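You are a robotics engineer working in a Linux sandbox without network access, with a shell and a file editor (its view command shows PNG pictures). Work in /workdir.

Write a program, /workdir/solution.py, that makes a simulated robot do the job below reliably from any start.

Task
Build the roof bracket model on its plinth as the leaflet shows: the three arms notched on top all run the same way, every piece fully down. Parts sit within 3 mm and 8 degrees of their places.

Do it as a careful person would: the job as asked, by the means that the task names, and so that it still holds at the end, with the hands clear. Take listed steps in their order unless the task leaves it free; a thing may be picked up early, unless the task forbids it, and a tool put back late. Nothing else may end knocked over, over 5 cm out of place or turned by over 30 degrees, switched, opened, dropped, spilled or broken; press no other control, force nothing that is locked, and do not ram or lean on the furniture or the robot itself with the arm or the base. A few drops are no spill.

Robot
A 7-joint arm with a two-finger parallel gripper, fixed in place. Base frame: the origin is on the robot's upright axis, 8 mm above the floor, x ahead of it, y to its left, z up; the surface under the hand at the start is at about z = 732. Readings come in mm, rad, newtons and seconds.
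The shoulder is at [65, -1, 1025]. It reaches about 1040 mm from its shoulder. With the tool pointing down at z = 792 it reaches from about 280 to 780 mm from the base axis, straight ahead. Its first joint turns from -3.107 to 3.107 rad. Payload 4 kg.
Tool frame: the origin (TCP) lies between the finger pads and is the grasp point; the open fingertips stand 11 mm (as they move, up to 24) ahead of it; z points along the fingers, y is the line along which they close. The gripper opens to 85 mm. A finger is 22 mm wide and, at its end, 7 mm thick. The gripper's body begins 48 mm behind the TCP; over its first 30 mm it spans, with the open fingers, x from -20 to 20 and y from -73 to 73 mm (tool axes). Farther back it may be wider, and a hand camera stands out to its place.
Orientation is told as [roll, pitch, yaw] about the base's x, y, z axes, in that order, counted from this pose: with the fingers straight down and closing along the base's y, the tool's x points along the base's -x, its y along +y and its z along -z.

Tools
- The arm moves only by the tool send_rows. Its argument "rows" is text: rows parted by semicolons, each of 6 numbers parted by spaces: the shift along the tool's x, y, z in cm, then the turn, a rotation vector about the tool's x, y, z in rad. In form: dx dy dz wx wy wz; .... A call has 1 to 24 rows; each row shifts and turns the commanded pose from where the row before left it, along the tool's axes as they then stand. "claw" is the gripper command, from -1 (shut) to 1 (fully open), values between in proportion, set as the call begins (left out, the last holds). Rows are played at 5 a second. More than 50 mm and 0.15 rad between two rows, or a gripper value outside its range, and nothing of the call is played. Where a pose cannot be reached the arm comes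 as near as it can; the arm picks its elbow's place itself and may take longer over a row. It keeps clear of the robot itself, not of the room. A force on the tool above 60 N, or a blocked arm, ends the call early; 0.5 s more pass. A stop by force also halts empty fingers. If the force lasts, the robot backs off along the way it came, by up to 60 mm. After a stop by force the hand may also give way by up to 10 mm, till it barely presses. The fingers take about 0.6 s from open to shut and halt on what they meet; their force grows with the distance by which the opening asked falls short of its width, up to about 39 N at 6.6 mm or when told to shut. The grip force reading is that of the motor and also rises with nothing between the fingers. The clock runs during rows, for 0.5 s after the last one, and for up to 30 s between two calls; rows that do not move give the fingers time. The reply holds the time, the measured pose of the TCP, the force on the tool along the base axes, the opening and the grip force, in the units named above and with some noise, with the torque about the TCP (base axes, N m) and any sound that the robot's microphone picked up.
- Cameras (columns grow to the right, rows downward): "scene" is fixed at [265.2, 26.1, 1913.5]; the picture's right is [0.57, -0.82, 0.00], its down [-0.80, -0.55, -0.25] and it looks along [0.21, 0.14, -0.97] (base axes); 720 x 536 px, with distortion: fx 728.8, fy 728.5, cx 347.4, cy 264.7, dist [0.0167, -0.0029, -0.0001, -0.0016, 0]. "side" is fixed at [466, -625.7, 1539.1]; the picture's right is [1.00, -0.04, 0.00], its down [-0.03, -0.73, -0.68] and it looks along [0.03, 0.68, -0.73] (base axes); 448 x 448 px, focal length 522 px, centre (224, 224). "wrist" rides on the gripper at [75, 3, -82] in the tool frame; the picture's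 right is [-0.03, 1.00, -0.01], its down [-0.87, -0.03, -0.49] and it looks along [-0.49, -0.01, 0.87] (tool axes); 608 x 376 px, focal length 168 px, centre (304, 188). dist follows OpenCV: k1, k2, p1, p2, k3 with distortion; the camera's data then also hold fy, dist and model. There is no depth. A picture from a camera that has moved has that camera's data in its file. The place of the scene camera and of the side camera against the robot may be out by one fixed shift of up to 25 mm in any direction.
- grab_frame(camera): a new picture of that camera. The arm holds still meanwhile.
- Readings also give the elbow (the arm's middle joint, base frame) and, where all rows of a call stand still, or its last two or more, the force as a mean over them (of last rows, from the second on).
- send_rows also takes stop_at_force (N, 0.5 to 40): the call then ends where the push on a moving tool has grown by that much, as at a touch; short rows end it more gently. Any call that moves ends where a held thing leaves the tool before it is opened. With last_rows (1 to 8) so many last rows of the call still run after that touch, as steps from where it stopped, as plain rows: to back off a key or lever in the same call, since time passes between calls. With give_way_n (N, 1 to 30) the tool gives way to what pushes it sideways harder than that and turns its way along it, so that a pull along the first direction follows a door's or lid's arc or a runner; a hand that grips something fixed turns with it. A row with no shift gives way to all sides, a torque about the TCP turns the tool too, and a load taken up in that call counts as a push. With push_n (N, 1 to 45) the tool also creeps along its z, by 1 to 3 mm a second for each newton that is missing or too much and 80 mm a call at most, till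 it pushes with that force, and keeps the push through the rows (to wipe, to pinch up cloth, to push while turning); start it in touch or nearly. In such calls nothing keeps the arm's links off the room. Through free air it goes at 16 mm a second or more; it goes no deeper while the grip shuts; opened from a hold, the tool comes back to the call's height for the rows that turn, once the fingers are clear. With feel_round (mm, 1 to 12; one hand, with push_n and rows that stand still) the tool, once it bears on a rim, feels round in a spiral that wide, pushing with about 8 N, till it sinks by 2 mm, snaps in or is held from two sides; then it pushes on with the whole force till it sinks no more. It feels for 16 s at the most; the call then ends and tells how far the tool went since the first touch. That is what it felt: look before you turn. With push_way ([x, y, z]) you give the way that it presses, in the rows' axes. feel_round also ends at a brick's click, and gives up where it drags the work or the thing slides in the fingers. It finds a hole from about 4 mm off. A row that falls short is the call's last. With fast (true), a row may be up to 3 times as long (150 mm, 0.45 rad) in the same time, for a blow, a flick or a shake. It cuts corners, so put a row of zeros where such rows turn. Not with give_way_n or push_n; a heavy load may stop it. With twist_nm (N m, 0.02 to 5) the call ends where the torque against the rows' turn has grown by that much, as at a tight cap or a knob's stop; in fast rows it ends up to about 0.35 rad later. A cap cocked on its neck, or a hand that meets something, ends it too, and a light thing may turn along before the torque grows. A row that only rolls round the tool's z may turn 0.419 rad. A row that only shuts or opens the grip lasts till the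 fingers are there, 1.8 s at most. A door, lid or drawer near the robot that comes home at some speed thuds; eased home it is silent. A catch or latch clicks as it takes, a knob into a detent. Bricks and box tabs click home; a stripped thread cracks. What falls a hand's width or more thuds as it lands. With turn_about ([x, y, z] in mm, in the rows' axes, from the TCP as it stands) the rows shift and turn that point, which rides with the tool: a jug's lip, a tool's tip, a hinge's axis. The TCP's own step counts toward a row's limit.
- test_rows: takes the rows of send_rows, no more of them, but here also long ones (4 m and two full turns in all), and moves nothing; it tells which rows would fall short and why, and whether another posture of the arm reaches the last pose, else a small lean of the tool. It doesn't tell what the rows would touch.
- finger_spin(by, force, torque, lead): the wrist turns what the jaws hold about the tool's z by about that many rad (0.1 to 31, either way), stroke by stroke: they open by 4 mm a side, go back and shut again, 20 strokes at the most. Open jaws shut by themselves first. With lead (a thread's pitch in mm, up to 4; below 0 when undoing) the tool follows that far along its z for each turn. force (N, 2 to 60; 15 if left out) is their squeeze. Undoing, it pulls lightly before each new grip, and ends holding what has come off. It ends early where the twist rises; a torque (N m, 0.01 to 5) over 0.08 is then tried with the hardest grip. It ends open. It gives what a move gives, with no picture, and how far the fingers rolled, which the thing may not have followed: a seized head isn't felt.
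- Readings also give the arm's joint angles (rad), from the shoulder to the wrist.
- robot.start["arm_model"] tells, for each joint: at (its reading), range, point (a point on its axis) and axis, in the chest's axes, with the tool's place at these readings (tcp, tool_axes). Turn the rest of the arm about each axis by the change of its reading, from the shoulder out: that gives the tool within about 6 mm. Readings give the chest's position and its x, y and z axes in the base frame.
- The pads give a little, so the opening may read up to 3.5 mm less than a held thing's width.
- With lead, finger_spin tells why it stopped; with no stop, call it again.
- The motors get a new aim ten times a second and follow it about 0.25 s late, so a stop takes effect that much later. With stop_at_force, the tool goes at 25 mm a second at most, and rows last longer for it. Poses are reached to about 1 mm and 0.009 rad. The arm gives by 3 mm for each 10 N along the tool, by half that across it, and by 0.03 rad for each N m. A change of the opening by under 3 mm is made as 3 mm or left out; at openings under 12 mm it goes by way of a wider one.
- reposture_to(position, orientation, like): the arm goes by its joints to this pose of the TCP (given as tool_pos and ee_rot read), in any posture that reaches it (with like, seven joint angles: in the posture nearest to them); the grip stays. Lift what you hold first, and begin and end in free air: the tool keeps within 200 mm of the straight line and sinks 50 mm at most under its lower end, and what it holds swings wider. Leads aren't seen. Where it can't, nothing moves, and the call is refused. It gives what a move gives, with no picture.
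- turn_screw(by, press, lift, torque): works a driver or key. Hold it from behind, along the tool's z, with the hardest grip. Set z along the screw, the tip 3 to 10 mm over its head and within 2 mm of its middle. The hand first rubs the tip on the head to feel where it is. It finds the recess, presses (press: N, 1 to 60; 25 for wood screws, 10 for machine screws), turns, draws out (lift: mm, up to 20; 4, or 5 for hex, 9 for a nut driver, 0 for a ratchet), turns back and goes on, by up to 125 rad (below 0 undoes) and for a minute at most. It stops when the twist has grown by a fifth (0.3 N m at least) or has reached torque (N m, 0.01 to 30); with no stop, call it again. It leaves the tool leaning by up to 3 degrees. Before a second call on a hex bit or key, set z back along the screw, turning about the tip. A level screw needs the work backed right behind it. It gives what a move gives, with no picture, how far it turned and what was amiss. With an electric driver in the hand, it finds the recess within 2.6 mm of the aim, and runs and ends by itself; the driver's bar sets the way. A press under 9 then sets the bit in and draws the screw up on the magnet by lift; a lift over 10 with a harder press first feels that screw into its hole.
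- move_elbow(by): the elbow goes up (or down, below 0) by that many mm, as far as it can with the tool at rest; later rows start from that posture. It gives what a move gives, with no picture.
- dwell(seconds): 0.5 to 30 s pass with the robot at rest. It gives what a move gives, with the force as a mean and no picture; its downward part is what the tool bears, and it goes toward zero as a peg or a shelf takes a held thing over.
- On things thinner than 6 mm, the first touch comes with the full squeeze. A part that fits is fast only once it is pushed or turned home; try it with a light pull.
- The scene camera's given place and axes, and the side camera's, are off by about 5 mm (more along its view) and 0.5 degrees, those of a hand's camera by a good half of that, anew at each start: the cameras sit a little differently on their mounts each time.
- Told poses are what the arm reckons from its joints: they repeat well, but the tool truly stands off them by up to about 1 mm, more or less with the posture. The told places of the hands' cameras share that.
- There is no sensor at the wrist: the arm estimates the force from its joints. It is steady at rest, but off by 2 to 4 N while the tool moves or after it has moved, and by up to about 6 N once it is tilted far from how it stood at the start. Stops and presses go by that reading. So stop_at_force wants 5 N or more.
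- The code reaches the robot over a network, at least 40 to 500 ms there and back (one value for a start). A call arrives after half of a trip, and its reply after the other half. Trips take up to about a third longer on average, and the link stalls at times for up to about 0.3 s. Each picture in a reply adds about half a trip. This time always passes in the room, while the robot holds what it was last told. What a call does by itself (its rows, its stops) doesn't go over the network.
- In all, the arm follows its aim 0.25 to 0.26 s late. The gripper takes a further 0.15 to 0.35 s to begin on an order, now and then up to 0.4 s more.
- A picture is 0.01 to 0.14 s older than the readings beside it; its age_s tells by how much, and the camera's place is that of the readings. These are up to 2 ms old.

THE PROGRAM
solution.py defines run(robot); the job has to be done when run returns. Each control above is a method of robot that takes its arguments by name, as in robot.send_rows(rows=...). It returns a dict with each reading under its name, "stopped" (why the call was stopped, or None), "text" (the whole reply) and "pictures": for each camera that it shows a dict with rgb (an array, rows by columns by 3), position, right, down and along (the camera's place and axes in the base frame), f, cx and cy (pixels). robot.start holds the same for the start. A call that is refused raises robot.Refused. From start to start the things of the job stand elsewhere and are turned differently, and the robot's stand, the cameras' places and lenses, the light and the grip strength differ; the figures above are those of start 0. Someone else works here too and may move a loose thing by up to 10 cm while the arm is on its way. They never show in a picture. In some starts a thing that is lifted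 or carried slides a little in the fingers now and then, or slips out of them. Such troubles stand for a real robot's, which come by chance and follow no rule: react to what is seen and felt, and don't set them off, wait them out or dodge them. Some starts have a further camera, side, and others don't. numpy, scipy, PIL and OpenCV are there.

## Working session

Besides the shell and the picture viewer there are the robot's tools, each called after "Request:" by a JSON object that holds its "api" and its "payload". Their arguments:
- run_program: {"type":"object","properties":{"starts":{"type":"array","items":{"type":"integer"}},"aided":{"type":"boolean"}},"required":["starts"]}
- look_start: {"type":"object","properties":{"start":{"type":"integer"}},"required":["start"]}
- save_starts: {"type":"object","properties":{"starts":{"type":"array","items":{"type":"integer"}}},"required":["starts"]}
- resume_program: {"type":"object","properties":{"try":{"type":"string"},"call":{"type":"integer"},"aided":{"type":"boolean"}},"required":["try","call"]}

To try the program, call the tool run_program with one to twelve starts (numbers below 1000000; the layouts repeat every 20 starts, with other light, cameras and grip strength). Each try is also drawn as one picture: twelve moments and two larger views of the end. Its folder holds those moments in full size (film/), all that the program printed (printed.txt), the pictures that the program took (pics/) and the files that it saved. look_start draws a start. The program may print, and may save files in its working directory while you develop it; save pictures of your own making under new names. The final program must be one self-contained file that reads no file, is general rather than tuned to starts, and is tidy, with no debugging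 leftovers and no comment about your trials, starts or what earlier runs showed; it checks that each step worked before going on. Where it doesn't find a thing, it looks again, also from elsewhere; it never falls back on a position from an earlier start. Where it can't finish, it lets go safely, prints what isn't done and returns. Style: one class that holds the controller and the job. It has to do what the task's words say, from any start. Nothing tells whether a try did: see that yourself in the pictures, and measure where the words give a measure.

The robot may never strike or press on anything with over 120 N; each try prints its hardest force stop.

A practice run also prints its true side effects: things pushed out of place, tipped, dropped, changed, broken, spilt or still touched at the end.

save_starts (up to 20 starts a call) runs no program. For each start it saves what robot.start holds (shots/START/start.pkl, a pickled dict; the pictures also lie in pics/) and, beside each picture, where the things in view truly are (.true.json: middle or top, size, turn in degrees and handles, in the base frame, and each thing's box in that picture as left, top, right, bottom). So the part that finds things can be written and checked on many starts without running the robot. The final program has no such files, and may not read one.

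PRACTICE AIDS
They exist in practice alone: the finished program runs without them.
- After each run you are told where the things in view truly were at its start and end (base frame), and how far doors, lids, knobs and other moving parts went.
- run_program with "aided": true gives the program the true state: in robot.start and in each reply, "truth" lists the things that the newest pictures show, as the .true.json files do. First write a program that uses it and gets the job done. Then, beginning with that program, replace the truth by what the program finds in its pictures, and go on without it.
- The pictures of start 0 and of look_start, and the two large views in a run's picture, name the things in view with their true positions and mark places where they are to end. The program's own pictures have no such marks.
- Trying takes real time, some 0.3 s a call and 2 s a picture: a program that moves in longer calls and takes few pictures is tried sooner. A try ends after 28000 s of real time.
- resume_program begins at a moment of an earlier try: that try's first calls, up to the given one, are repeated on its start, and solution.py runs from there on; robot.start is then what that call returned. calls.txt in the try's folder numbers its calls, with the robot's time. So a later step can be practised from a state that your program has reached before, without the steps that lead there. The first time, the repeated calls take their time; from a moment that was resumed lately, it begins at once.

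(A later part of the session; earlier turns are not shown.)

```bash
cd /workdir && sed -n 1,620p p2.py
```

```text
# ---------------------------------------------------------------- the job

class Builder:
    """Holds the arm's controller, what is known of the table, and the building steps."""

    TOOL_ZERO = np.diag([-1.0, 1, -1, 1])
    TOOL_DOWN = np.diag([1.0, -1, -1, 1])
    WRIST_REACH = (258.0, 716.0)
    SURVEY_HEIGHT = 300.0
    SWEEPS = ((530, 1), (600, -1), (430, 1))
    CLOSE_RANGE = 235.0
    ROLL_OVER = 0.72
    FEEL_SHIFTS = ((0, 0), (0.8, 0), (-0.8, 0), (0.4, 0.8), (-0.4, -0.8), (1.6, 0), (-1.6, 0),
                   (-0.7, 0.8), (0.7, -0.8))

    def __init__(self, robot):
        self.robot = robot
        start = robot.start
        model = start["arm_model"]
        joints = np.array(model["point"] + [model["tcp"]]) + start["chest position"]
        self.shoulder = np.r_[joints[0, :2], joints[1, 2]]
        self.links = norm(np.diff(joints[[1, 3, 5, 7]], axis=0), axis=1)
        self.held = None
        self.note(start)
        self.aim, self.lags = self.tool, []
        self.mount = self.half_view = None
        self.camera_fix = np.eye(4)
        self.table, self.scale, self.tones = TABLE_GUESS, 1.0, Record(table=1.0, stone=1.0)
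        self.plinth = self.leaflet = self.table_outline = None
        self.loose, self.places, self.hints = [], [], []
        self.shaken, self.misses, self.fallen = False, 0, ""
        self.random = np.random.default_rng(0)

    def shape(self, kind):
        return shape_of(kind, round(self.scale, 4))

    def middle(self, piece):
        return apply(piece.pose, self.shape(piece.kind).middle)

    def model(self):
        """The plinth and the pieces that stand on it."""
        return [piece for piece in [self.plinth] + [place.piece for place in self.places] if piece]

    def waiting(self):
        return [place for place in self.places if not place.piece]

    def whim(self):
        """A random cost that varies the choices once attempts have failed."""
        return self.random.uniform(0, np.clip(self.misses - 1, 0, 4))

    def forget(self, piece):
        self.loose = [other for other in self.loose if other is not piece]

    def lose(self, kind, spot):
        """Notes that a piece fell near a spot and may now lie in any way."""
        self.fallen = kind
        self.hints.append(spot)

    # ------------------------------------------------------------ moving

    def note(self, reply):
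        self.tool = pose(reply["tool_pos"], Rotation.from_euler("xyz", reply["ee_rot"]).as_rotvec())
        self.tool = self.aim = self.tool @ self.TOOL_ZERO
        self.width, self.joints = reply["grip_width"], np.array(reply["joint angles"])
        if self.held and (self.width < self.held.width - 4 or "left the tool" in reply["text"]):
            kind, self.held = self.held.kind, None
            self.lose(kind, np.r_[self.tool[:2, 3], self.table])
            raise RuntimeError(f"the {kind} slipped out of the fingers")

    def move(self, *goals, step=45.0, rest=0, **options):
        """Moves straight through the poses. False if the robot stopped on the way."""
        rows, now = [], self.aim
        for goal in goals:
            change = offset(now, goal)
            count = int(max(norm(change[:3]) / step, norm(change[3:]) / 0.14)) + 1
            for _ in range(count):
                rows.append(np.r_[change[:3] @ now[:3, :3] / 10, change[3:] @ now[:3, :3]] / count)
                now = moved(now, change[:3] / count, change[3:] / count)
        rows += [np.zeros(6)] * rest
        lags, self.lags = self.lags if step <= 6 else [], []
        for first in range(0, len(rows), 24):
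            text = ";".join(" ".join(f"{x:.5f}" for x in row) for row in rows[first:first + 24])
            reply = self.robot.send_rows(rows=text, **options)
            self.note(reply)
            if reply["stopped"]:
                return False
            if "out of reach" in reply["text"]:
                raise RuntimeError("the arm fell short of a pose")
        self.aim, self.lags = now, lags + [offset(self.tool, now)]
        return True

    def creep(self, goal, force=7, longest_step=6):
        """Moves gently to a pose, making up for the arm's mean error in its last short moves."""
        lag = np.sum(self.lags + [np.zeros(6)], axis=0) / (len(self.lags) + 0.25)
        goal = moved(goal, np.clip(lag[:3], -4, 4), lag[5] * UP)
        step = np.clip(norm(offset(self.aim, goal)[:3]) / 5, 1, longest_step)
        return self.move(goal, step=step, stop_at_force=force)

    def settle(self, goal):
        """Comes down to a pose, anew from another side while the joints' friction leaves it off."""
        for attempt, tolerance in enumerate((0.35, 0.4, 0.45, 0.55)):
            if not self.creep(goal):
                return False
            if apart(self.tool, goal) < tolerance:
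                return True
            self.creep(moved(goal, 4 * UP + 2 * heading(2.4 * attempt)))
        return self.creep(goal)

    def set_opening(self, width):
        self.move(self.aim, claw=float(np.clip(2 * width / FULL_OPEN - 1, -1, 1)))

    def posture(self, tool):
        """Joint angles, elbow and wrist for a pose with the elbow up; None near a limit."""
        upper, fore, hand = self.links
        wrist = apply(tool, (0, 0, -hand))
        line = wrist - self.shoulder
        if not self.WRIST_REACH[0] - 3 < norm(line) < self.WRIST_REACH[1] + 3:
            return None
        bearing = np.arctan2(line[1], line[0])
        bend = np.arccos((line @ line - upper ** 2 - fore ** 2) / (2 * upper * fore))
        lean = np.arccos(line[2] / norm(line)) - np.arctan2(fore * np.sin(bend),
                                                            upper + fore * np.cos(bend))
        rest = pose(turn=(0, -lean - bend, 0)) @ spin(-bearing) @ tool
        twist, nod = np.arctan2(rest[1, 2], rest[0, 2]), tilt_of(rest)
        roll = wrap(PI - np.arctan2(rest[2, 1], -rest[2, 0]))
        if abs(twist) > 1.5 or not 0.12 < nod < 1.95 or abs(roll) > 2.7:
            return None
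        elbow = self.shoulder + upper * (np.sin(lean) * heading(bearing) + np.cos(lean) * UP)
        return Record(joints=[bearing, lean, 0.0, bend, -twist, nod, roll], elbow=elbow,
                      wrist=wrist, strain=(roll / 2.7) ** 4 + twist ** 2 / 3)

    def to_polar(self, tool):
        """Bearing, radius, height, roll and two leans of a pose, as seen from the shoulder."""
        line = tool[:3, 3] - self.shoulder
        bearing = np.arctan2(line[1], line[0])
        local = spin(-bearing) @ tool @ self.TOOL_DOWN
        axis = np.cross(UP, local[:3, 2])
        lean = axis * tilt_of(local) / max(norm(axis), 1e-9)
        roll = yaw_of(pose(turn=-lean) @ local)
        return np.array([bearing, norm(line[:2]), tool[2, 3], roll, lean[0], lean[1]])

    def from_polar(self, bearing, radius, height, roll, *lean):
        spot = np.r_[self.shoulder[:2], height] + radius * heading(bearing)
        return (pose(spot, bearing * UP) @ pose(turn=(*lean, 0) if lean else (0, 0, 0))
                @ spin(roll) @ self.TOOL_DOWN)

    def into_reach(self, tool):
        """The pose, drawn in or pushed out level so that the wrist can be there."""
        line = apply(tool, (0, 0, -self.links[2])) - self.shoulder
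        limits = np.sqrt(np.maximum(np.square(self.WRIST_REACH) - line[2] ** 2, 240 ** 2))
        level = norm(line[:2])
        return moved(tool, np.r_[line[:2], 0] * (np.clip(level, *limits) / level - 1))

    def obstacles(self, pieces):
        """Points on the given pieces and on the leaflet."""
        clouds = [apply(piece.pose, self.shape(piece.kind).skin) for piece in pieces]
        if self.leaflet is not None:
            shares = list(product(np.linspace(-0.03, 1.03, 36), np.linspace(0, 1.04, 26)))
            clouds.append(apply(self.leaflet, sheet_points(shares)))
        return np.vstack(clouds + [np.zeros((1, 3))])

    def surroundings(self, but=None):
        return self.obstacles([piece for piece in self.model() + self.loose if piece is not but])

    def clearance(self, tool, width, points, held=None):
        """Room between the arm and the points or the table; below 0 if it can't be there."""
        arm = self.posture(tool)
        if arm is None:
            return -1.0
        forearm = arm.elbow - arm.wrist
        high = points[points[:, 2] > arm.wrist[2] - 100] - arm.wrist
        nearest = np.clip(high @ forearm / (forearm @ forearm), 0, 1)[:, None] * forearm
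        room = norm(high - nearest, axis=1).min(initial=200) - 55
        bodies = [(tool, hand_boxes(width, margin=5))]
        if held:
            shape = self.shape(held.kind)
            bodies.append((tool @ held.grip, [(shape.low, shape.high)]))
        for frame, boxes in bodies:
            local = apply(inv(frame), points)
            local = local[(abs(local[:, 0]) < 165) & (abs(local[:, 1]) < 110)]
            for low, top in boxes:
                lowest = frame[2, 3] + np.minimum(low * frame[2, :3], top * frame[2, :3]).sum()
                room = min(room, lowest - self.table, box_distance(local, low, top))
        return room

    def way_through(self, stops, height):
        """Poses round the base through four stops, rising to a height between the middle two."""
        corners = [self.to_polar(stops[i]) for i in (0, 1, 1, 2, 2, 3)]
        for corner in corners[2:4]:
            corner[2] = max(corner[2], height)
        for a, b in zip(corners, corners[1:]):
            change = b - a
            length = norm(change[:3] * (max(a[1], b[1]), 1, 1))
            turn = abs(change[0] + change[3]) + norm(change[4:])
            count = int(np.ceil(max(length / 30, turn / 0.13)))
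            for i in range(count):
                yield self.into_reach(self.from_polar(*(a + change * (i + 1) / count)))

    def route(self, start, goal, width, held, points):
        """The lowest way that keeps clear of the points, if need be out from under the model."""
        ends = [self.clearance(self.into_reach(end), width, points, held) for end in (start, goal)]
        enough, best, most = min([15] + [end for end in ends if end > 0]) - 1, None, 0
        centre = self.plinth.pose if self.plinth else start
        for reaches in sorted(product((0, 70, 140), repeat=2), key=sum):
            outs = [moved(end, reach * heading(np.arctan2(*offset(centre, end)[1::-1])))
                    for end, reach in zip((start, goal), reaches)]
            for height in np.arange(min(start[2, 3], goal[2, 3]), self.table + 450, 30):
                way, room = [], 99
                for tool in self.way_through([start, *outs, goal], height):
                    way.append(tool)
                    room = min(room, self.clearance(tool, width, points, held))
                    if room <= most:
                        break
                else:
                    best, most = way[:-1] + [goal], room
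                    if most >= enough:
                        return best
        return best

    def travel(self, goal):
        way = self.route(self.aim, goal, self.width, self.held, self.surroundings())
        if way is None:
            raise RuntimeError("there is no clear way for the hand")
        if not self.move(*way, rest=1):
            raise RuntimeError("the hand was stopped on its way")
        if abs(self.joints[2]) > 0.55 and not self.held:
            self.raise_elbow()
            self.move(goal, rest=1)

    def raise_elbow(self):
        try:
            self.note(self.robot.move_elbow(by=150))
        except self.robot.Refused:
            pass

    # ------------------------------------------------------------ looking

    def look(self):
        picture = self.robot.grab_frame(camera="wrist")["pictures"]["wrist"]
        axes = Rotation.from_matrix(np.c_[picture["right"], picture["down"], picture["along"]])
        told = pose(picture["position"], axes.as_rotvec())
        if self.mount is None:
            self.mount, self.half_view = inv(self.tool) @ told, picture["cy"] / picture["f"]
        return Record(rgb=picture["rgb"], contrast=contrast_of(picture["rgb"]), focal=picture["f"],
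                      centre=np.array([picture["cx"], picture["cy"]]) - 0.5, told=told,
                      camera=told @ self.camera_fix, tool=told @ inv(self.mount), width=self.width)

    def blockers(self, view, but=None):
        """The solids of the model and of the held piece, which may hide edges."""
        pairs = [(piece.kind, piece.pose) for piece in self.model() if piece is not but]
        if self.held and self.held is not but:
            pairs.append((self.held.kind, view.tool @ self.held.grip))
        return [(self.shape(kind).faces, where) for kind, where in pairs]

    def sweep(self, radius, side):
        """Pictures from high up along an arc over the work, taken as they are asked for."""
        scene = self.robot.start["pictures"]["scene"]
        drop = (self.table - scene["position"][2]) / scene["along"][2]
        line = scene["position"] + drop * scene["along"] - self.shoulder
        bearings = np.arctan2(line[1], line[0]) + np.linspace(-1.05, 1.05, 8)
        if self.to_polar(self.aim)[0] > bearings.mean():
            bearings = bearings[::-1]
        height = self.table + self.SURVEY_HEIGHT
        if self.plinth is None:
            unwind = np.clip(self.joints[6], -1.6, 1.6) - self.joints[6]
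            self.move(moved(self.aim, max(0, height - self.aim[2, 3]) * UP, unwind * UP))
        self.set_opening(14)
        for bearing in bearings:
            self.travel(self.from_polar(bearing, radius, height, side * PI / 2))
            yield self.look()

    def measure_table_colour(self, view):
        steps = np.linspace(-150, 150, 30)
        below = np.stack(np.meshgrid(steps, steps, [0]), -1)[:, :, 0]
        pixels = sample(view.rgb, project(view, below + np.r_[view.tool[:2, 3], self.table]))
        pixels = pixels.reshape(-1, 3).astype(np.float32)
        order = np.argsort(pixels.sum(1))
        self.tones.table = np.median(pixels[order[len(order) // 2:]], axis=0)

    def measure_stone_colour(self, view):
        region = silhouette(view, self.shape("plinth").solids, self.plinth.pose) & ~hand_mask(view)
        tone = np.median(view.rgb[region] / self.tones.table, axis=0)
        self.tones.stone = tone / tone.mean()

    def patches(self, view, mask, least, most):
        """The middles of a mask's patches that lie near the table and have such an area."""
        count, labels, stats, _ = cv2.connectedComponentsWithStats(mask.astype(np.uint8))
        eye, found = view.camera[:3, 3], []
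        for index in range(1, count):
            if stats[index, cv2.CC_STAT_AREA] < 30:
                continue
            spots = onto_level(view, np.argwhere(labels == index)[:, ::-1], self.table + 18)
            depth, height = (spots - eye) @ view.camera[:3, 2], eye[2] - self.table - 18
            areas = depth ** 3 / (height * view.focal ** 2)
            spot = np.average(spots, axis=0, weights=areas)
            if (least < areas.sum() < most and norm(spot[:2] - eye[:2]) < 1.3 * height
< truncated lines 299-364 >
...)
            self.plinth.pose = moved(self.plinth.pose, step[:3], step[3] * UP)
            self.scale *= 1 + step[4]
            self.camera_fix = self.camera_fix @ pose(step[5:8], step[8:])
            for view in views:
                view.camera = view.told @ self.camera_fix
        self.table = self.plinth.pose[2, 3]

    def outline_guesses(self, view, evidence, kind, spot, turns):
        """The likeliest poses that cover a spot, for a piece that lies turned in one of these ways."""
        shape, guesses = self.shape(kind), []
        for turn in turns:
            period = symmetry(kind) if norm(turn) in (0, PI) else 2 * PI
            count = int(period / min(0.27, 8 / shape.radius)) + 1
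            poses = [resting_pose(shape, turn, period * i / count, spot) for i in range(count)]
            matches = match_outline(view, evidence, shape, poses, 10 + shape.radius / 2)
            covers = np.array([match.cover for match in matches])
            peaks = (covers >= np.roll(covers, 1)) & (covers >= np.roll(covers, -1))
            peaks |= kind == "column" and not any(turn)
            for match in [matches[i] for i in np.argsort(-covers) if peaks[i]][:9]:
                near = apply(inv(match.pose), [spot + 10 * UP])
                if match.fill > 0.2 and box_distance(near, shape.low, shape.high) < 25:
                    guesses.append(Record(**vars(match), kind=kind, tipped=any(turn)))
        most = max([guess.cover for guess in guesses], default=0)
        return [guess for guess in guesses if guess.cover > (0.8 if guess.tipped else 0.6) * most]

    def recognise(self, view, colours, hidden, colour, spot, fallen):
        """The piece of that colour that best explains the picture near a spot, or None.

        An overturned beam looks like its partner, so only one that fell may be overturned.
        """
        evidence = (np.maximum(2 * colours[colour], 0.7 * colours[:STONE].max(0)) - 1) * ~hidden
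        sights, pieces = [(view, self.blockers(view))], []
        distance = norm(spot - view.camera[:3, 3])
        for kind in dict.fromkeys(place.kind for place in self.waiting()):
            turns = resting_turns(kind)[:None if distance < self.CLOSE_RANGE else 1]
            if "beam" in kind and kind != fallen:
                turns = [] if "beam" in fallen else turns[:2]
            if COLOUR[kind] != colour:
                continue
            for guess in self.outline_guesses(view, evidence, kind, spot, turns):
                fit = fit_pose(sights, self.shape(kind), guess.pose,
                               (5, 5, 0.3, 0.002, 0.002, 0.3), (3, 2, 1.5, 1.5))
                if fit.support > 0.55:
                    pieces.append(Record(**vars(guess) | vars(fit), view=view, range=distance))
        most = max([piece.cover for piece in pieces], default=1)
        return max(pieces, default=None,
                   key=lambda piece: piece.support + 0.5 * piece.cover / most - 0.04 * piece.tipped)

    def upright(self, piece):
        return tilt_of(piece.pose) < 0.1 and piece.pose[2, 3] < self.table + 4

    def measure_again(self, view, colours, hidden, piece):
        """A loose piece as a closer picture shows it, or None."""
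        spot = np.r_[self.middle(piece)[:2], self.table]
        fit = fit_pose([(view, self.blockers(view))], self.shape(piece.kind), piece.pose,
                       (3, 3, 0.3, 0.002, 0.002, 0.1))
        same = Record(**vars(fit), kind=piece.kind, view=view,
                      range=min(piece.range, norm(spot - view.camera[:3, 3])))
        if piece.range:
            fallen = self.fallen if piece.kind == self.fallen else ""
            fresh = self.recognise(view, colours, hidden, COLOUR[piece.kind], spot, fallen)
            if fresh and fresh.support > same.support + 0.03:
                return fresh
        return same if same.support > 0.55 else None

    def lower_or_upper(self, view, piece):
        """An upright arm's kind, told by whether the picture shows a notch in its top."""
        scores = {place.kind: fit_pose([(view, self.blockers(view))], self.shape(place.kind),
                                       piece.pose, (1, 1, 0.1, 1e-3, 1e-3, 0.01), (1.5, 1.5)).score
                  for place in self.waiting() if family(place.kind) == family(piece.kind)}
        return max(scores, key=lambda kind: scores[kind] + 3 * (kind == piece.kind),
                   default=piece.kind)

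    def showing(self, view, colours, hidden, piece):
        """The share of a piece that is in view, and the share of that which has its colour."""
        shape = self.shape(piece.kind)
        pixels = project(view, apply(piece.pose, shape.middle + 0.9 * (shape.skin - shape.middle)))
        share = sample((~hidden).astype(np.float32), pixels[None]).mean()
        region = silhouette(view, shape.solids, piece.pose) & ~hidden
        return share, colours[COLOUR[piece.kind]][region].sum() / max(region.sum(), 1)

    def update_table(self, view):
        """Brings the list of loose pieces up to date with a picture."""
        colours, hidden = colour_maps(view, self.tones), hand_mask(view)
        for piece in self.model()[1:]:
            if self.showing(view, colours, hidden, piece)[0] > 0:
                hidden |= silhouette(view, self.shape(piece.kind).solids, piece.pose, 2)
        for shares in DRAWINGS:
            corners = sheet_points(shares + box((-0.1, 0.1), (-0.12, 0.17), [0])[:, :2])
            if apply(inv(view.camera) @ self.leaflet, corners)[:, 2].min() > 10:
                hidden |= silhouette(view, [corners], self.leaflet)
        explained = hidden.copy()

        def keep(piece):
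            if piece.view is view and is_bar(piece.kind) and self.upright(piece):
                piece.kind = self.lower_or_upper(view, piece)
            self.loose.append(piece)
            explained[silhouette(view, self.shape(piece.kind).solids, piece.pose, 3)] = True

        known, self.loose = self.loose, []
        for piece in known:
            share, coloured = self.showing(view, colours, hidden, piece)
            spot = np.r_[self.middle(piece)[:2], self.table]
            line = spot - view.camera[:3, 3]
            if share < 0.02:
                self.loose.append(piece)
            elif share < 0.5 or norm(line[:2]) > -1.3 * line[2]:
                keep(piece)
            elif coloured > 0.35:
                if norm(line) < max(self.CLOSE_RANGE, 0.9 * piece.range):
                    fresh = self.measure_again(view, colours, hidden, piece)
                    if fresh and (share > 0.85 or family(fresh.kind) == family(piece.kind)):
                        piece = fresh
                keep(piece)
        plain = colours[STONE:].max(0) > 0
        for colour in (RED, GREEN, BLUE, ORANGE):
            tried, tinted = [], surrounded(colours[colour] > 0.9, plain, 0.12)
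            while spots := [spot for spot in self.patches(view, tinted & ~explained, 300, 22000)
                            if all(norm(spot - other) > 3 for other in tried)]:
                tried.append(spots[0])
                piece = self.recognise(view, colours * ~explained, hidden, colour, spots[0],
                                       self.fallen)
                if piece:
                    share, coloured = self.showing(view, colours, hidden, piece)
                    alone = all(norm(self.middle(piece) - self.middle(other)) > 18
                                for other in self.loose)
                    if share > 0.8 and coloured > 0.5 and alone:
                        keep(piece)
            clear = surrounded(tinted & ~explained, plain * ~hidden, 0.5)
            self.hints[:0] = self.patches(view, clear, 450, 12000)

    def evidence_for(self, view, kind, but=None):
        """How well each pixel agrees with a piece of a kind being there, from -1 to 1."""
        colours, hand = colour_maps(view, self.tones), hand_mask(view)
        evidence = (2 * colours[COLOUR[kind]] - 1) * ~hand
        for piece in self.model()[1:] + self.loose:
            if piece is not but and self.showing(view, colours, hand, piece)[0] > 0:
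                region = silhouette(view, self.shape(piece.kind).solids, piece.pose, 1)
                top = 0.1 if COLOUR[piece.kind] == COLOUR[kind] else 1
                evidence[region] = np.clip(evidence[region], -0.3, top)
        return evidence

    def find_fallen(self, kind, spot, views):
        """A piece that lies in any way near a spot, also on other things, or None."""
        shape, evidence = self.shape(kind), [self.evidence_for(view, kind) for view in views]
        fit = search_pose([(view, self.blockers(view)) for view in views], evidence, shape,
                          pose(spot - shape.middle), (70, 70, 35, PI, PI, PI))
        unexplained = max((image[silhouette(view, shape.solids, fit.pose)] > 0.5).sum()
                          / (silhouette(view, shape.solids, fit.pose).sum() + 1)
                          for view, image in zip(views, evidence))
        if fit.support > 0.58 and fit.seen > 40 and unexplained > 0.3:
            return Record(**vars(fit), kind=kind, view=None, range=0)
        return None

    def look_at(self, spot, distance=170.0, unlike=()):
        """Takes a picture of a spot from a clear pose, turned away from the given poses."""
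        points, options = self.surroundings(), []
        bearing, _, _, roll_now, _, _ = self.to_polar(moved(self.aim, spot - self.aim[:3, 3]))
        for extra, lean, roll in product((0, 50, 110), (0, -0.3, -0.55, 0.3),
                                         np.linspace(-2.4, 2.4, 9)):
            tool = self.from_polar(bearing, 0, 0, roll, 0, lean)
            sight = apply(tool @ self.mount, (0, -0.15 * (distance + extra), distance + extra))
            tool = moved(tool, spot - sight)
            alike = sum(max(0, 1.2 - norm(offset(tool, other)[3:])) for other in unlike)
            cost = extra / 25 + 4 * abs(lean) + abs(roll - roll_now) / 3 + 4 * alike
            options.append((cost + self.whim(), tool))
        for _, tool in sorted(options, key=lambda option: option[0]):
            if self.clearance(tool, self.width, points, self.held) > 12:
                self.travel(tool)
                return self.look()
        raise RuntimeError("the camera can't get a view of a piece")

    def look_round(self, spot, count, distance=170.0):
        views = []
        for _ in range(count):
            views.append(self.look_at(spot, distance, [view.tool for view in views]))
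        return views

    def survey(self):
        """Finds the plinth, the leaflet and the pieces, and calibrates the hand camera."""
        views = []
        for radius, side in self.SWEEPS:
            views += self.sweep(radius, side)
            self.measure_table_colour(views[3])
            found = self.find_plinth(views, (0.9, 0.95, 1.0, 1.05, 1.1))
            if found:
                self.plinth, self.scale = Record(kind="plinth", pose=found.pose), found.scale
                self.measure_stone_colour(found.view)
                self.calibrate([found.view], (3, 2))
                self.calibrate(views, (9, 7, 5, 3, 2))
                self.leaflet = self.find_leaflet(views)
                if self.leaflet is not None:
                    break
        else:
            raise RuntimeError("the plinth and the leaflet were not both found")
        self.set_opening(FULL_OPEN)
        close, centre = [], self.plinth.pose[:3, 3]
        bearing, points = self.to_polar(self.plinth.pose @ self.TOOL_DOWN)[0], self.surroundings()
        for roll, height, aside, *lean in ((2.3, 170, 60, 0, 0), (1.5, 115, 0, 0.3, 0),
                                           (0.8, 105, -40, 0, 0), (0, 115, 0, -0.3, 0),
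                                           (-0.8, 105, 40, 0, 0), (-1.5, 115, 0, 0.3, 0),
                                           (-2.3, 170, -60, 0, 0)):
            tool = self.from_polar(bearing, 0, 0, roll, *lean)
            tool = self.into_reach(moved(tool, centre - apply(tool, (15, aside, height))))
            if self.clearance(tool, FULL_OPEN, points) > 25:
                self.travel(tool)
                close.append(self.look())
        self.calibrate(views + close, (9, 7, 5, 3, 2, 1.5, 1.5))
        self.plan_places()
        for view in views + close:
            self.update_table(view)
        corners = self.obstacles(self.model() + self.loose)
        corners = corners[corners[:, 2] < self.table + 10, :2]
        self.table_outline = ConvexHull(corners).equations

    # ------------------------------------------------------------ picking

    def holds_on(self, piece, to_build):
        """Where the pads can take a piece: the axis they close along, its width there, the spot.

        Holds to build with keep the fingers off the slot or crossing that takes the piece.
        A tipped arm is held by its upper edge, so that it can be rolled out of the fingers.
        """
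        if piece.kind == "column":
            return [(axis, 44, (0, 0, 30)) for axis in (0, 1)]
        if piece.kind == "cap":
            return [(0, 54, (0, -5, 16)), (0, 54, (0, 5, 16)), (1, 54, (-5, 0, 16)), (1, 54, (5, 0, 16))]
        if piece.kind == "block":
            height = 14 if tilt_of(piece.pose) < 2.4 else 8
            ends = [] if to_build else [(0, 32, (0, y, height - 1)) for y in (-5, 5)]
            return [(1, 32, (0, 0, height))] + ends
        if to_build:
            out = 34 if family(piece.kind) == "beam" else 26
            return [(1, 20, (x, 0, 23)) for x in (-out, out)]
        spots = [x for x in (-26, 26, -55, 55, -90, 90) if abs(x) < HALF_LENGTH[family(piece.kind)] - 30]
        if tilt_of(piece.pose) < 0.8:
            return [(1, 20, (x, 0, 16)) for x in spots]
        edge = 11 * np.sign(piece.pose[2, 1])
        return [(2, 28, (x, edge, 14)) for x in spots] + [(1, 20, (x, 0, -1)) for x in spots]

    def grips(self, piece, to_build):
        """Ways to grip a piece where it lies, easiest first."""
        pitches = np.arange(-3, 4) * 0.14 if to_build else np.arange(-10, 11) * PI / 28
        rolls = (0,) if to_build else np.arange(-4, 5) * 0.1
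        options = []
        for (axis, width, spot), way in product(self.holds_on(piece, to_build), (-1, 1)):
            closing, width = way * piece.pose[:3, axis], width * self.scale
            if piece.kind == "column" and tilt_of(piece.pose) > 0.8:
                closing = way * heading(np.arctan2(piece.pose[0, 2], -piece.pose[1, 2]))
            if abs(closing[2]) > 0.6:
                continue
            across = heading(np.arctan2(closing[0], -closing[1]))
            above = pose(apply(piece.pose, np.array(spot) * self.scale))
            above[:3, :3] = np.c_[across, closing, np.cross(across, closing)]
            for pitch, roll in product(pitches, rolls):
                depth = 8 - 8 * min(abs(pitch), 0.5) - (width / 2 + 10) * abs(roll)
```

```bash
cd /workdir && sed -n 621,1206p p2.py
```

```text
                tool = (above @ pose(turn=(0, pitch, 0)) @ pose(turn=(roll, 0, 0))
                        @ pose((0, 0, depth - tip_ahead(width))))
                if arm := self.posture(tool):
                    grip = inv(tool) @ piece.pose
                    cost = norm(spot[:2]) / 20 + 5 * abs(pitch) + 15 * abs(roll) + arm.strain
                    if to_build and is_bar(piece.kind):
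                        cost += self.end_cost(piece.kind, grip)
                    if cost < np.inf:
                        options.append(Record(kind=piece.kind, tool=tool, width=width, grip=grip,
                                              cost=cost + self.whim()))
        return sorted(options, key=lambda option: option.cost)

    def end_cost(self, kind, grip):
        """How poorly the camera sees a held arm's end, the only mark along an upper arm."""
        high = self.shape(kind).high
        end = max(apply(grip, [high * (1, 0, 1), high * (-1, 0, 1)]), key=lambda spot: spot[0])
        _, down, along = apply(inv(self.mount), end)
        if "upper" in kind and -down > 0.94 * self.half_view * along:
            return np.inf
        return abs(end[0] - self.mount[0, 3] - 8) / 20

    def free_grips(self, grips, points):
        """Those of the grips that the hand has room for, each with the opening to come with."""
        for grip in grips:
            for spare in (18, 7):
                grip.opening = grip.width + spare
                stages = [(grip.tool, grip.opening, None), (grip.tool, grip.width, None),
                          (grip.tool @ pose((0, 0, -30)), grip.opening, None),
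                          (self.hover(grip), grip.opening, None),
                          (moved(grip.tool, 25 * UP), grip.width, None),
                          (self.lifted(grip.tool), grip.width, grip)]
                if all(self.clearance(self.into_reach(tool), width, points, held) > 2
                       for tool, width, held in stages):
                    yield grip
                    break

    def seat_for(self, grip, places, points):
        """The place and the pose on it that suit a piece so gripped best, or None."""
        options = []
        for place, turn in product(places, np.arange(0, 6, symmetry(grip.kind))):
            tool = self.plinth.pose @ place.pose @ spin(turn) @ inv(grip.grip)
            if all(self.clearance(moved(tool, rise * UP), grip.width + 8, points) > 0.5
                   for rise in (0, 45)):
                options.append((self.posture(tool).strain, place, turn))
        return min(options, key=lambda option: option[0])[1:] if options else None

    def building_grip(self, piece, places, around, on_model):
        """A grip that takes an upright piece straight to one of the places, or None."""
        if tilt_of(piece.pose) > 0.2:
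            return None
        return next((grip for grip in self.free_grips(self.grips(piece, True), around)
                     if self.seat_for(grip, places, on_model)), None)

    def hover(self, grip):
        return self.into_reach(grip.tool @ pose((-12, 0, -65)))

    def lifted(self, tool):
        return self.into_reach(moved(tool, 50 * UP))

    def sight_from_above(self, piece, grip):
        """The piece and its pose as seen from over the grip, or None if it lies otherwise now."""
        self.set_opening(grip.opening)
        self.travel(self.hover(grip))
        view = self.look()
        self.update_table(view)
        for other, turn in product(self.loose, np.arange(0, 6, symmetry(piece.kind))):
            change = offset(piece.pose, other.pose @ spin(turn))
            if (other.view is view and other.kind == piece.kind
                    and norm(change[:3]) < 12 and norm(change[3:]) < 0.3):
                return other, other.pose @ spin(turn)
        self.forget(piece)
        self.hints.append(self.middle(piece))
        return None

    def pick(self, piece, grip):
        """Grips a piece, checks the hold and lifts it. False if it did not lie as expected."""
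        self.misses += 1
        sighting = self.sight_from_above(piece, grip)
        if sighting is None:
            return False
        piece, where = sighting
        tool = where @ inv(grip.grip)
        if self.clearance(tool, grip.opening, self.surroundings(but=piece)) < 0.5:
            return False
        self.forget(piece)
        self.hints.append(self.middle(piece))
        if (self.creep(tool @ pose((0, 0, -32)), 12, 12) and self.creep(tool @ pose((0, 0, -6)), 9)
                and self.still_there(piece) and self.creep(tool, 9)):
            self.set_opening(grip.width - 7)
            if abs(self.width - grip.width) < 4:
                self.held = Record(kind=piece.kind, width=self.width, sights=[], support=0.75,
                                   grip=self.squared(piece.kind, inv(self.tool) @ where))
                self.move(moved(self.aim, 12 * UP), step=4)
                self.move(self.lifted(tool), step=15, rest=1)
                self.measure_held(self.look())
                self.misses -= 1
                return True
            self.set_opening(grip.opening)
        self.move(tool @ pose((0, 0, -32)), self.hover(grip))
        self.update_table(self.look())
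        return False

    def still_there(self, piece):
        view = self.look()
        fit = fit_pose([(view, self.blockers(view))], self.shape(piece.kind), piece.pose,
                       (1, 1, 0.5, 0.01, 0.01, 0.03))
        return fit.support > 0.45

    def squared(self, kind, grip):
        """A piece's pose in the tool frame once the pads have centred and squared it."""
        if kind != "column":
            axis = grip[:3, np.abs(grip[1, :3]).argmax()]
            grip = moved(grip, turn=np.cross(axis * np.sign(axis[1]), (0, 1, 0)))
        return moved(grip, (0, -apply(grip, 14 * self.scale * UP)[1], 0))

    def let_go(self, opening):
        """Opens the fingers and draws the hand back."""
        self.held = None
        self.set_opening(opening)
        self.move(self.into_reach(self.aim @ pose((0, 0, -25))), step=10)
        self.move(self.into_reach(moved(self.aim, 35 * UP)))

    def free_spots(self, near, taken):
        """Open spots of the table within easy reach and away from the model, nearest first."""
        spots = [np.r_[self.shoulder[:2], self.table] + radius * heading(bearing)
                 for radius in range(360, 661, 30) for bearing in np.arange(-PI, PI, 30 / radius)]
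        spots = [spot for spot in spots if norm(spot - self.plinth.pose[:3, 3]) > 205
                 and (self.table_outline @ np.r_[spot[:2], 1]).max() < -25
                 and norm(taken[:, :2] - spot[:2], axis=1).min() > 55]
        return sorted(spots, key=lambda spot: norm(spot - near))

    def lies_for(self, kind, now):
        """The turns in which a piece so posed may be laid down, most upright first."""
        tilt = tilt_of(now)
        turns = [turn for turn in resting_turns(kind) if norm(turn) < tilt + 0.2]
        if is_bar(kind) and tilt > 0.8:
            turns.append((round(tilt / (PI / 2)) * PI / 2 - self.ROLL_OVER, 0, 0))
        return sorted(turns, key=norm)

    def can_lay(self, grip, turn):
        """Whether the hand stays above the table when it lays a piece down so turned."""
        tool = resting_pose(self.shape(grip.kind), turn, 0, np.zeros(3)) @ inv(grip.grip)
        corners = np.vstack([box(*zip(*each)) for each in hand_boxes(grip.width + 5, 5)])
        return tool[2, 2] < -0.4 and apply(tool, corners)[:, 2].min() > 0.6

    def parking(self, grip, start, turn, points):
        """A tool pose that lays a piece so gripped down in the open, so turned, or None."""
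        shape, low = self.shape(grip.kind), points[points[:, 2] < self.table + 40]
        twins = np.arange(0, 6, symmetry(grip.kind)) if any(turn) else [0]
        turns = [offset(np.eye(4), pose(turn=turn) @ spin(twin))[3:] for twin in twins]
        turns = [turn for turn in turns if self.can_lay(grip, turn)]
        for turn, spot in product(turns, self.free_spots(start[:3, 3], low) if turns else []):
            options = []
            for yaw in np.arange(0, 2 * PI, PI / 8):
                where = resting_pose(shape, turn, yaw, spot)
                tool = where @ inv(grip.grip)
                outline = np.c_[apply(where, shape.corners)[:, :2], np.ones(len(shape.corners))]
                arm = self.posture(tool)
                if (arm and (outline @ self.table_outline.T).max() < 0
                        and box_distance(apply(inv(where), low), shape.low, shape.high) > 30):
                    options.append((arm.strain + norm(offset(start, tool)[3:]) / 5, tool))
            for _, tool in sorted(options, key=lambda option: option[0])[:4]:
                away = self.into_reach(tool @ pose((0, 0, -40)))
                if (min(self.clearance(end, grip.width + 5, points) for end in (tool, away)) > 0.5
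                        and self.route(self.lifted(start), self.lifted(tool), grip.width, grip, points)):
                    return tool
        return None

    def set_down(self):
        """Puts the held piece down on a free spot of the table, as upright as the grip allows."""
        held, points = self.held, self.surroundings()
        start = moved(self.aim, -50 * UP)
        for turn in self.lies_for(held.kind, self.tool @ held.grip):
            tool = self.parking(held, start, turn, points)
            if tool is not None:
                break
        else:
            raise RuntimeError(f"there is no free spot for the {held.kind}")
        self.travel(self.lifted(tool))
        if self.creep(moved(tool, 5 * UP), 8):
            self.creep(moved(tool, -8 * UP), 6, 1)
        piece = Record(kind=held.kind, pose=tool @ held.grip, range=np.inf, view=None)
        self.hints.append(self.middle(piece))
        if turn in resting_turns(held.kind):
            self.loose.append(piece)
            self.let_go(held.width + 10)
        else:
            self.roll_over(piece)
        self.update_table(self.look_at(self.middle(piece)))

    def roll_over(self, piece):
        """Lets go of an arm that stands on an edge and pushes it over with the upper finger."""
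        back = heading(yaw_of(piece.pose) + PI / 2)
        back *= -np.sign(back @ self.tool[:3, 2])
        width, self.held = self.held.width, None
        self.set_opening(width + 3.5)
        self.creep(moved(self.aim, self.scale * (10 * back + 1.5 * UP)), 12, 1.5)
        self.creep(moved(self.aim, self.scale * (10 * back + 2.5 * UP)), 12, 1.5)
        self.let_go(width + 3.5)

    def shift_piece(self, piece):
        """Moves a piece that is tipped, far off or hemmed in to where it is easy to take."""
        points = self.surroundings(but=piece)
        grips = list(self.free_grips(self.grips(piece, False), points))
        for turn, grip in product(self.lies_for(piece.kind, piece.pose), grips):
            held = Record(kind=grip.kind, width=grip.width, grip=self.squared(grip.kind, grip.grip))
            if self.parking(held, grip.tool, turn, points) is not None:
                if self.pick(piece, grip):
                    self.set_down()
                return
        raise RuntimeError(f"the hand can't get at the {piece.kind}")

    # ------------------------------------------------------------ building

    def plan_places(self):
        """Lists the leaflet's steps, with each piece's pose on the plinth."""
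        steps = [[("column", 0, 0, SEAT["plinth"])], [("cap", 0, 0, SEAT["plinth"] + SEAT["column"])]]
        level = SEAT["plinth"] + SEAT["column"] + SEAT["cap"]
        for tier in HALF_LENGTH:
            steps += [[("lower " + tier, 0, 0, level)], [("upper " + tier, PI / 2, 0, level)]]
            if tier in PEG_AT:
                level += SEAT[tier]
                steps.append([("block", i * PI / 2, PEG_AT[tier], level) for i in range(4)])
                level += SEAT["block"]
        self.places = [Record(step=number, kind=kind, piece=None,
                              pose=spin(yaw) @ pose(self.scale * np.array([out, 0, height])))
                       for number, step in enumerate(steps) for kind, yaw, out, height in step]

    def bearers(self, place):
        """The pieces that carry and guide the piece at a place."""
        back = 2 if place.kind == "block" or "upper" in place.kind else 1
        return [other.piece for other in self.places
                if place.step - back <= other.step < place.step] or [self.plinth]

    def seat_pose(self, place):
        """Where a piece has to go, given how the pieces under it really sit."""
        nominal = self.plinth.pose @ place.pose
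        under = [inv(nominal) @ piece.pose for piece in self.bearers(place)]
        if place.kind == "block":
            arm = max(under, key=lambda each: abs(each[0, 0]))
            peg = apply(arm, (np.sign(arm[0, 0]) * norm(place.pose[:2, 3]), 0, 28))
            shift, yaw = peg[:2], wrap(yaw_of(arm), PI)
        elif len(under) < 4:
            shift, yaw = apply(under[0], 30 * UP)[:2], wrap(yaw_of(under[0]), PI / 2)
            play = 0.04 if place.kind == "cap" else 0.008
            yaw -= np.clip(yaw, -play, play)
        else:
            spots = np.array([apply(each, 18 * UP) for each in under[:4]])
            spots = spots[np.argsort(spots[:, 0])]
            shift = np.array([spots[1:3, 0].mean(), spots[[0, 3], 1].mean()])
            yaw = np.arctan2(*(spots[3] - spots[0])[1::-1])
        if "upper" in place.kind:
            notch = apply(under[-1], 20 * UP)
            shift = np.array([notch[0], (notch[1] + shift[1]) / 2])
        return nominal @ pose(np.r_[shift, 0], yaw * UP)

    def measure_bearers(self, place, views):
        for piece in self.bearers(place):
            sights = [(view, self.blockers(view, but=piece)) for view in views]
            fit = fit_pose(sights, self.shape(piece.kind), piece.pose,
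                           (1, 1, 0.3 if piece.kind == "block" else 1, 1e-4, 1e-4, 0.03),
                           (3, 2, 1.5, 1.5))
            if fit.support > 0.45:
                piece.pose = fit.pose
            elif fit.seen > 40:
                raise RuntimeError(f"the {piece.kind} is not where it was")

    def measure_held(self, view):
        """Measures how the piece sits in the fingers. False if it has slid since last seen."""
        held, shape, before = self.held, self.shape(self.held.kind), self.held.grip
        evidence = self.evidence_for(view, held.kind)
        view = Record(**vars(view) | dict(camera=inv(view.tool) @ view.camera, tool=pose()))
        sights, area = [(view, [])], abs(evidence[silhouette(view, shape.solids, before)]).sum()
        twist = 0.05 if held.kind == "column" else 0.005
        firm, slack = (2, 0.5, 0.5, 0.003, 0.01, twist), (5, 0.5, 5, 0.003, 0.2, twist)
        fits = [fit_pose(sights, shape, before, firm),
                fit_pose(sights, shape, before, slack, (6, 4, 3, 2, 1.5, 1.5))]
        if max(fit.support for fit in fits) < held.support - 0.1:
< truncated lines 279-284 >
...+ 0.4 * abs(offset(before, fit.pose)[4])
            return fit.support + cover - doubt

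        fit = max(fits, key=merit)
        if fit.support < 0.42:
            raise RuntimeError(f"the {held.kind} sits askew in the fingers")
        steady = largest_shift(shape, before, fit.pose) < 1.7
        held.sights, held.support = held.sights + sights if steady else sights, fit.support
        held.grip = fit_pose(held.sights, shape, fit.pose, firm, (1.5, 1.5)).pose
        return steady

    def look_past(self, place, above):
        """Pictures of a place from either side of the held piece, taken as they are asked for."""
        ahead, points = self.held.grip[0, 3], self.surroundings()
        shifts = [(ahead - 60, 32, 0), (ahead - 25, -32, 0)] if is_bar(place.kind) else [
            (-62, 0, 0), (-35, 0, 0)]
        tools = [self.into_reach(moved(above, above[:3, :3] @ shift * (1, 1, 0))) for shift in shifts]
        tools = [tool for tool in tools if self.clearance(tool, self.width, points, self.held) > 6]
        for tool in tools or [above]:
            self.travel(tool)
            yield self.look()

    def line_up(self, places):
        """Brings the held piece to just above a place. Gives the place and the piece's turn."""
        kind = self.held.kind
        for _ in range(5):
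            choice = self.seat_for(self.held, places, self.surroundings())
            if choice is None:
                break
            place, turn = choice
            high, views = self.depth(kind) + (36 if "upper" in kind else 25), []
            for view in self.look_past(place, self.tool_over(place, turn, high)):
                views.append(view)
                if not self.measure_held(view):
                    break
            else:
                self.measure_bearers(place, views)
                self.move(self.tool_over(place, turn, high), step=12)
                if all(self.creep(self.tool_over(place, turn, self.depth(kind) + gap))
                       for gap in (14, 6)):
                    views.append(self.look())
                    if self.measure_held(views[-1]):
                        self.measure_bearers(place, views)
                        return choice
                self.move(moved(self.aim, 25 * UP), step=10)
        raise RuntimeError(f"the {kind} can't be lined up as it is held")

    def depth(self, kind):
        """How far a piece sinks from where it first meets the model."""
        return self.scale * (14 if "upper" in kind else SINK[family(kind)])

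    def tool_over(self, place, turn, height, pull=0.15):
        """The tool pose with the piece so high over its seat, pulled towards the leaflet's place."""
        seat = self.seat_pose(place)
        astray = offset(seat, self.plinth.pose @ place.pose)
        seat = moved(seat, np.clip(astray[:3], -pull, pull) + height * UP,
                     np.clip(astray[5], -pull / 60, pull / 60) * UP)
        return seat @ spin(turn) @ inv(self.held.grip)

    def lower_home(self, place, turn):
        """Lowers the held piece onto its seat, feeling to each side if it catches.

        A block goes only halfway down its peg, since a push on an arm's end tips the model.
        """
        kind, depth = self.held.kind, self.depth(self.held.kind)
        if not self.creep(self.tool_over(place, turn, depth + 3)):
            return False
        if kind == "block":
            return (self.settle(self.tool_over(place, turn, depth + 0.3))
                    and self.creep(self.tool_over(place, turn, depth / 2 + 0.8), 5))
        for ahead, aside in self.FEEL_SHIFTS:
            shift = apply(spin(yaw_of(self.tool)), (ahead, aside, 0))
            entry = self.scale * SINK[family(kind)] - 4.5
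            self.creep(moved(self.tool_over(place, turn, depth + 1), shift))
            if self.creep(moved(self.tool_over(place, turn, entry), shift), 8, 1.2):
                self.creep(self.tool_over(place, turn, -4, pull=0.8), 7, 1)
            if self.tool[2, 3] < self.tool_over(place, turn, 2.5)[2, 3]:
                return True
            self.move(moved(self.aim, 2 * UP), step=1)
        return False

    def put_on(self, places):
        """Lines the held piece up, lowers it home, lets go and checks how it sits."""
        held = self.held
        for _ in range(2):
            place, turn = self.line_up(places)
            if self.lower_home(place, turn):
                break
            self.move(moved(self.aim, (self.depth(held.kind) + 10) * UP), step=4)
        else:
            raise RuntimeError(f"the {held.kind} does not go down")
        place.piece = Record(kind=held.kind, pose=self.seat_pose(place))
        self.let_go(held.width + 9)
        self.inspect(place)
        if held.kind == "block":
            self.square_block(place, turn, held)

    def square_block(self, place, turn, grip):
        """Turns a block that fell askew on its peg along its arm, by closing the fingers on it."""
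        for _ in range(3):
            seat = self.seat_pose(place)
            astray = offset(seat, place.piece.pose)
            if abs(astray[5]) < 0.03:
                break
            tool = moved(seat, np.r_[astray[:2] / 2, 2]) @ spin(turn) @ inv(grip.grip)
            self.travel(moved(tool, 30 * UP))
            if self.creep(moved(tool, 6 * UP)) and self.settle(tool):
                self.set_opening(grip.width - 1)
            self.let_go(grip.width + 9)
            self.inspect(place)

    def is_seated(self, place, views):
        """Whether the pictures show a piece fully down in its place; None if they hardly show it."""
        piece, shape = place.piece, self.shape(place.kind)
        sights = [(view, self.blockers(view, but=piece)) for view in views]
        fits = [fit_pose(sights, shape, piece.pose @ spin(turn), (1.5, 1.5, 0.4, 1e-4, 1e-4, 0.06))
                for turn in ((0, -0.2, 0.2) if place.kind == "block" else (0,))]
        level = max(fits, key=lambda fit: fit.score)
        if level.seen < 40:
            return None
        if max(self.showing(view, colour_maps(view, self.tones), hand_mask(view), piece)[1]
               for view in views) < 0.4:
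            return False
        free = fit_pose(sights, shape, level.pose, (3, 3, 3, 0.1, 0.1, 0.1))
        fit = free if free.support > level.support + 0.1 else level
        corners = apply(inv(self.plinth.pose @ place.pose) @ fit.pose, shape.corners) - shape.corners
        if fit.support < 0.55 or corners[:, 2].max() > 3.5 or norm(corners.mean(0)[:2]) > 4:
            return False
        piece.pose = level.pose
        return True

    def inspect(self, place):
        """Checks a piece just put on; one that sits wrong counts as loose again."""
        views = [self.look()]
        if self.is_seated(place, views):
            return
        spot = self.middle(place.piece)
        views += self.look_round(spot, 2)
        if not self.is_seated(place, views):
            place.piece = None
            self.lose(place.kind, spot)
            raise RuntimeError(f"the {place.kind} does not sit in its place")

    def check_model(self):
        """Looks the model over from the top down and strikes off pieces that left their places."""
        top = max(self.middle(piece)[2] for piece in self.model())
        views = self.look_round(np.r_[self.plinth.pose[:2, 3], top], 3, 220)
        self.follow_plinth(views)
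        for step in sorted({place.step for place in self.places if place.piece}, reverse=True):
            layer = [place for place in self.places if place.step == step]
            for place in layer:
                if place.piece and self.is_seated(place, views) is False:
                    self.lose(place.kind, self.middle(place.piece))
                    place.piece = None
            if any(place.piece for place in layer) and not layer[0].kind.startswith("lower"):
                break
        for view in views:
            self.update_table(view)

    def follow_plinth(self, views):
        """Finds the plinth anew, and with it the model, if it has been moved."""
        sights = [(view, self.blockers(view, but=self.plinth)) for view in views]
        shape, spread = self.shape("plinth"), (3, 3, 0.1, 1e-4, 1e-4, 0.05)
        fit = fit_pose(sights, shape, self.plinth.pose, spread)
        if fit.support < 0.5:
            found = self.find_plinth(views, [round(self.scale, 4)])
            if found is None:
                raise RuntimeError("the plinth is not where it was")
            fit = fit_pose(sights, shape, moved(found.pose, (self.table - found.pose[2, 3]) * UP), spread)
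        turn = yaw_of(fit.pose) - yaw_of(self.plinth.pose)
        change = fit.pose @ spin(wrap(turn, PI / 2) - turn) @ inv(self.plinth.pose)
        if apart(fit.pose, self.plinth.pose) > 2 or abs(wrap(turn, PI / 2)) > 0.02:
            for piece in self.model():
                piece.pose = change @ piece.pose

    def make_room(self):
        """Shifts one piece that the growing model would put out of the hand's way."""
        blocks = sorted((piece for piece in self.loose if piece.kind == "block"),
                        key=lambda piece: apart(piece.pose, self.plinth.pose))
        waiting = self.waiting()
        pairs = list(zip(blocks, [place for place in waiting if place.kind == "block"]))
        pairs += [(piece, place) for piece in self.loose for place in waiting
                  if is_bar(piece.kind) and place.kind == "upper " + family(piece.kind)]
        for piece, place in pairs:
            if place.step <= waiting[0].step + 1 or apart(piece.pose, self.plinth.pose) > 200:
                continue
            future = [Record(kind=other.kind, pose=self.plinth.pose @ other.pose)
                      for other in self.places if other.step <= place.step and other is not place]
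            points = self.obstacles([self.plinth] + future)
            if next(self.free_grips(self.grips(piece, True), points), None) is None:
                self.shift_piece(piece)
                return True
        return False

    def unseen(self):
        """The kinds of which fewer pieces are known than the model still needs."""
        needed = [place.kind for place in self.waiting()]
        known = [family(piece.kind) for piece in self.loose]
        return [kind for kind in dict.fromkeys(needed)
                if known.count(family(kind)) < [family(each) for each in needed].count(family(kind))]

    def follow_hints(self):
        """Looks closely where a piece fell, then where something unexplained showed."""
        visited = []
        while self.hints and self.unseen() and len(visited) < 5:
            spot = self.hints.pop()
            if all(norm(spot - other) > 30 for other in visited):
                visited.append(spot)
                spot = np.r_[spot[:2], max(spot[2], self.table + 20)]
                views = self.look_round(spot, 3, 190)
                for view in views:
                    self.update_table(view)
                found = [self.find_fallen(kind, spot, views) for kind in self.unseen()]
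                if any(found):
                    self.loose.append(max(filter(None, found), key=lambda piece: piece.score))

    def search(self):
        """Looks for the pieces that are not accounted for, in the end all over the table."""
        self.follow_hints()
        for radius, side in self.SWEEPS:
            if self.unseen():
                for view in self.sweep(radius, side):
                    self.update_table(view)
                    if not self.unseen():
                        break
                self.follow_hints()
        if self.unseen():
            raise RuntimeError(f"a {self.unseen()[0]} can't be found")

    def candidates(self, kind):
        """Loose pieces that are or may be of a kind, the likeliest and nearest to the model first."""
        pieces = [piece for piece in self.loose if piece.kind == kind
                  or family(piece.kind) == family(kind) and piece.range > self.CLOSE_RANGE]
        return sorted(pieces, key=lambda piece: (piece.kind != kind,
                                                 apart(piece.pose, self.plinth.pose)))

    def advance(self):
        """Does the next thing that the model needs."""
        waiting = self.waiting()
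        places = [place for place in waiting if place.step == waiting[0].step]
        kind = places[0].kind
        if not self.unseen():
            self.hints = []
        if self.shaken:
            self.shaken = False
            self.check_model()
        elif self.held:
            self.set_down()
        elif self.unseen():
            self.search()
        elif strays := [piece for piece in self.loose if not self.upright(piece)]:
            self.shift_piece(max(strays, key=lambda piece: self.middle(piece)[2]))
        elif not self.candidates(kind):
            for piece in [piece for piece in self.loose if family(piece.kind) == family(kind)]:
                self.forget(piece)
        elif not self.make_room():
            piece = self.candidates(kind)[0]
            around = self.surroundings(but=piece)
            grip = self.building_grip(piece, places, around, self.obstacles(self.model()))
            if piece.kind != kind or (grip is None and piece.range > self.CLOSE_RANGE):
                self.update_table(self.look_at(self.middle(piece)))
                piece.range = self.CLOSE_RANGE
            elif grip is None:
                self.shift_piece(piece)
            elif self.pick(piece, grip):
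                self.put_on(places)

    def build(self):
        """Works on until the model is whole or a long row of attempts has brought nothing."""
        most = idle = 0
        while self.waiting() and idle < 30:
            try:
                self.advance()
            except (RuntimeError, self.robot.Refused) as trouble:
                self.shaken, self.misses = True, self.misses + 1
                print(f"Setback: {trouble}.")
            idle += 1
            if len(self.model()) > most:
                most, idle, self.misses = len(self.model()), 0, 0

    def withdraw(self):
        """Puts down what the hand still holds and takes it up and away from the model."""
        if self.held:
            self.set_down()
        bearing, radius, height, roll, *_ = self.to_polar(self.aim)
        height = max(height, self.table + 340)
        self.travel(self.into_reach(self.from_polar(bearing, min(radius, 450), height, roll)))

    def run(self):
        for stage in (self.survey, self.build, self.withdraw):
            try:
                stage()
            except (RuntimeError, self.robot.Refused) as trouble:
                print(f"Stopped: {trouble}.")
        if self.places and not self.waiting():
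            print("The model is built.")
        else:
            missing = ", ".join(place.kind for place in self.waiting())
            print(f"Not built: {missing or 'the whole model'}.")


def run(robot):
    Builder(robot).run()
```

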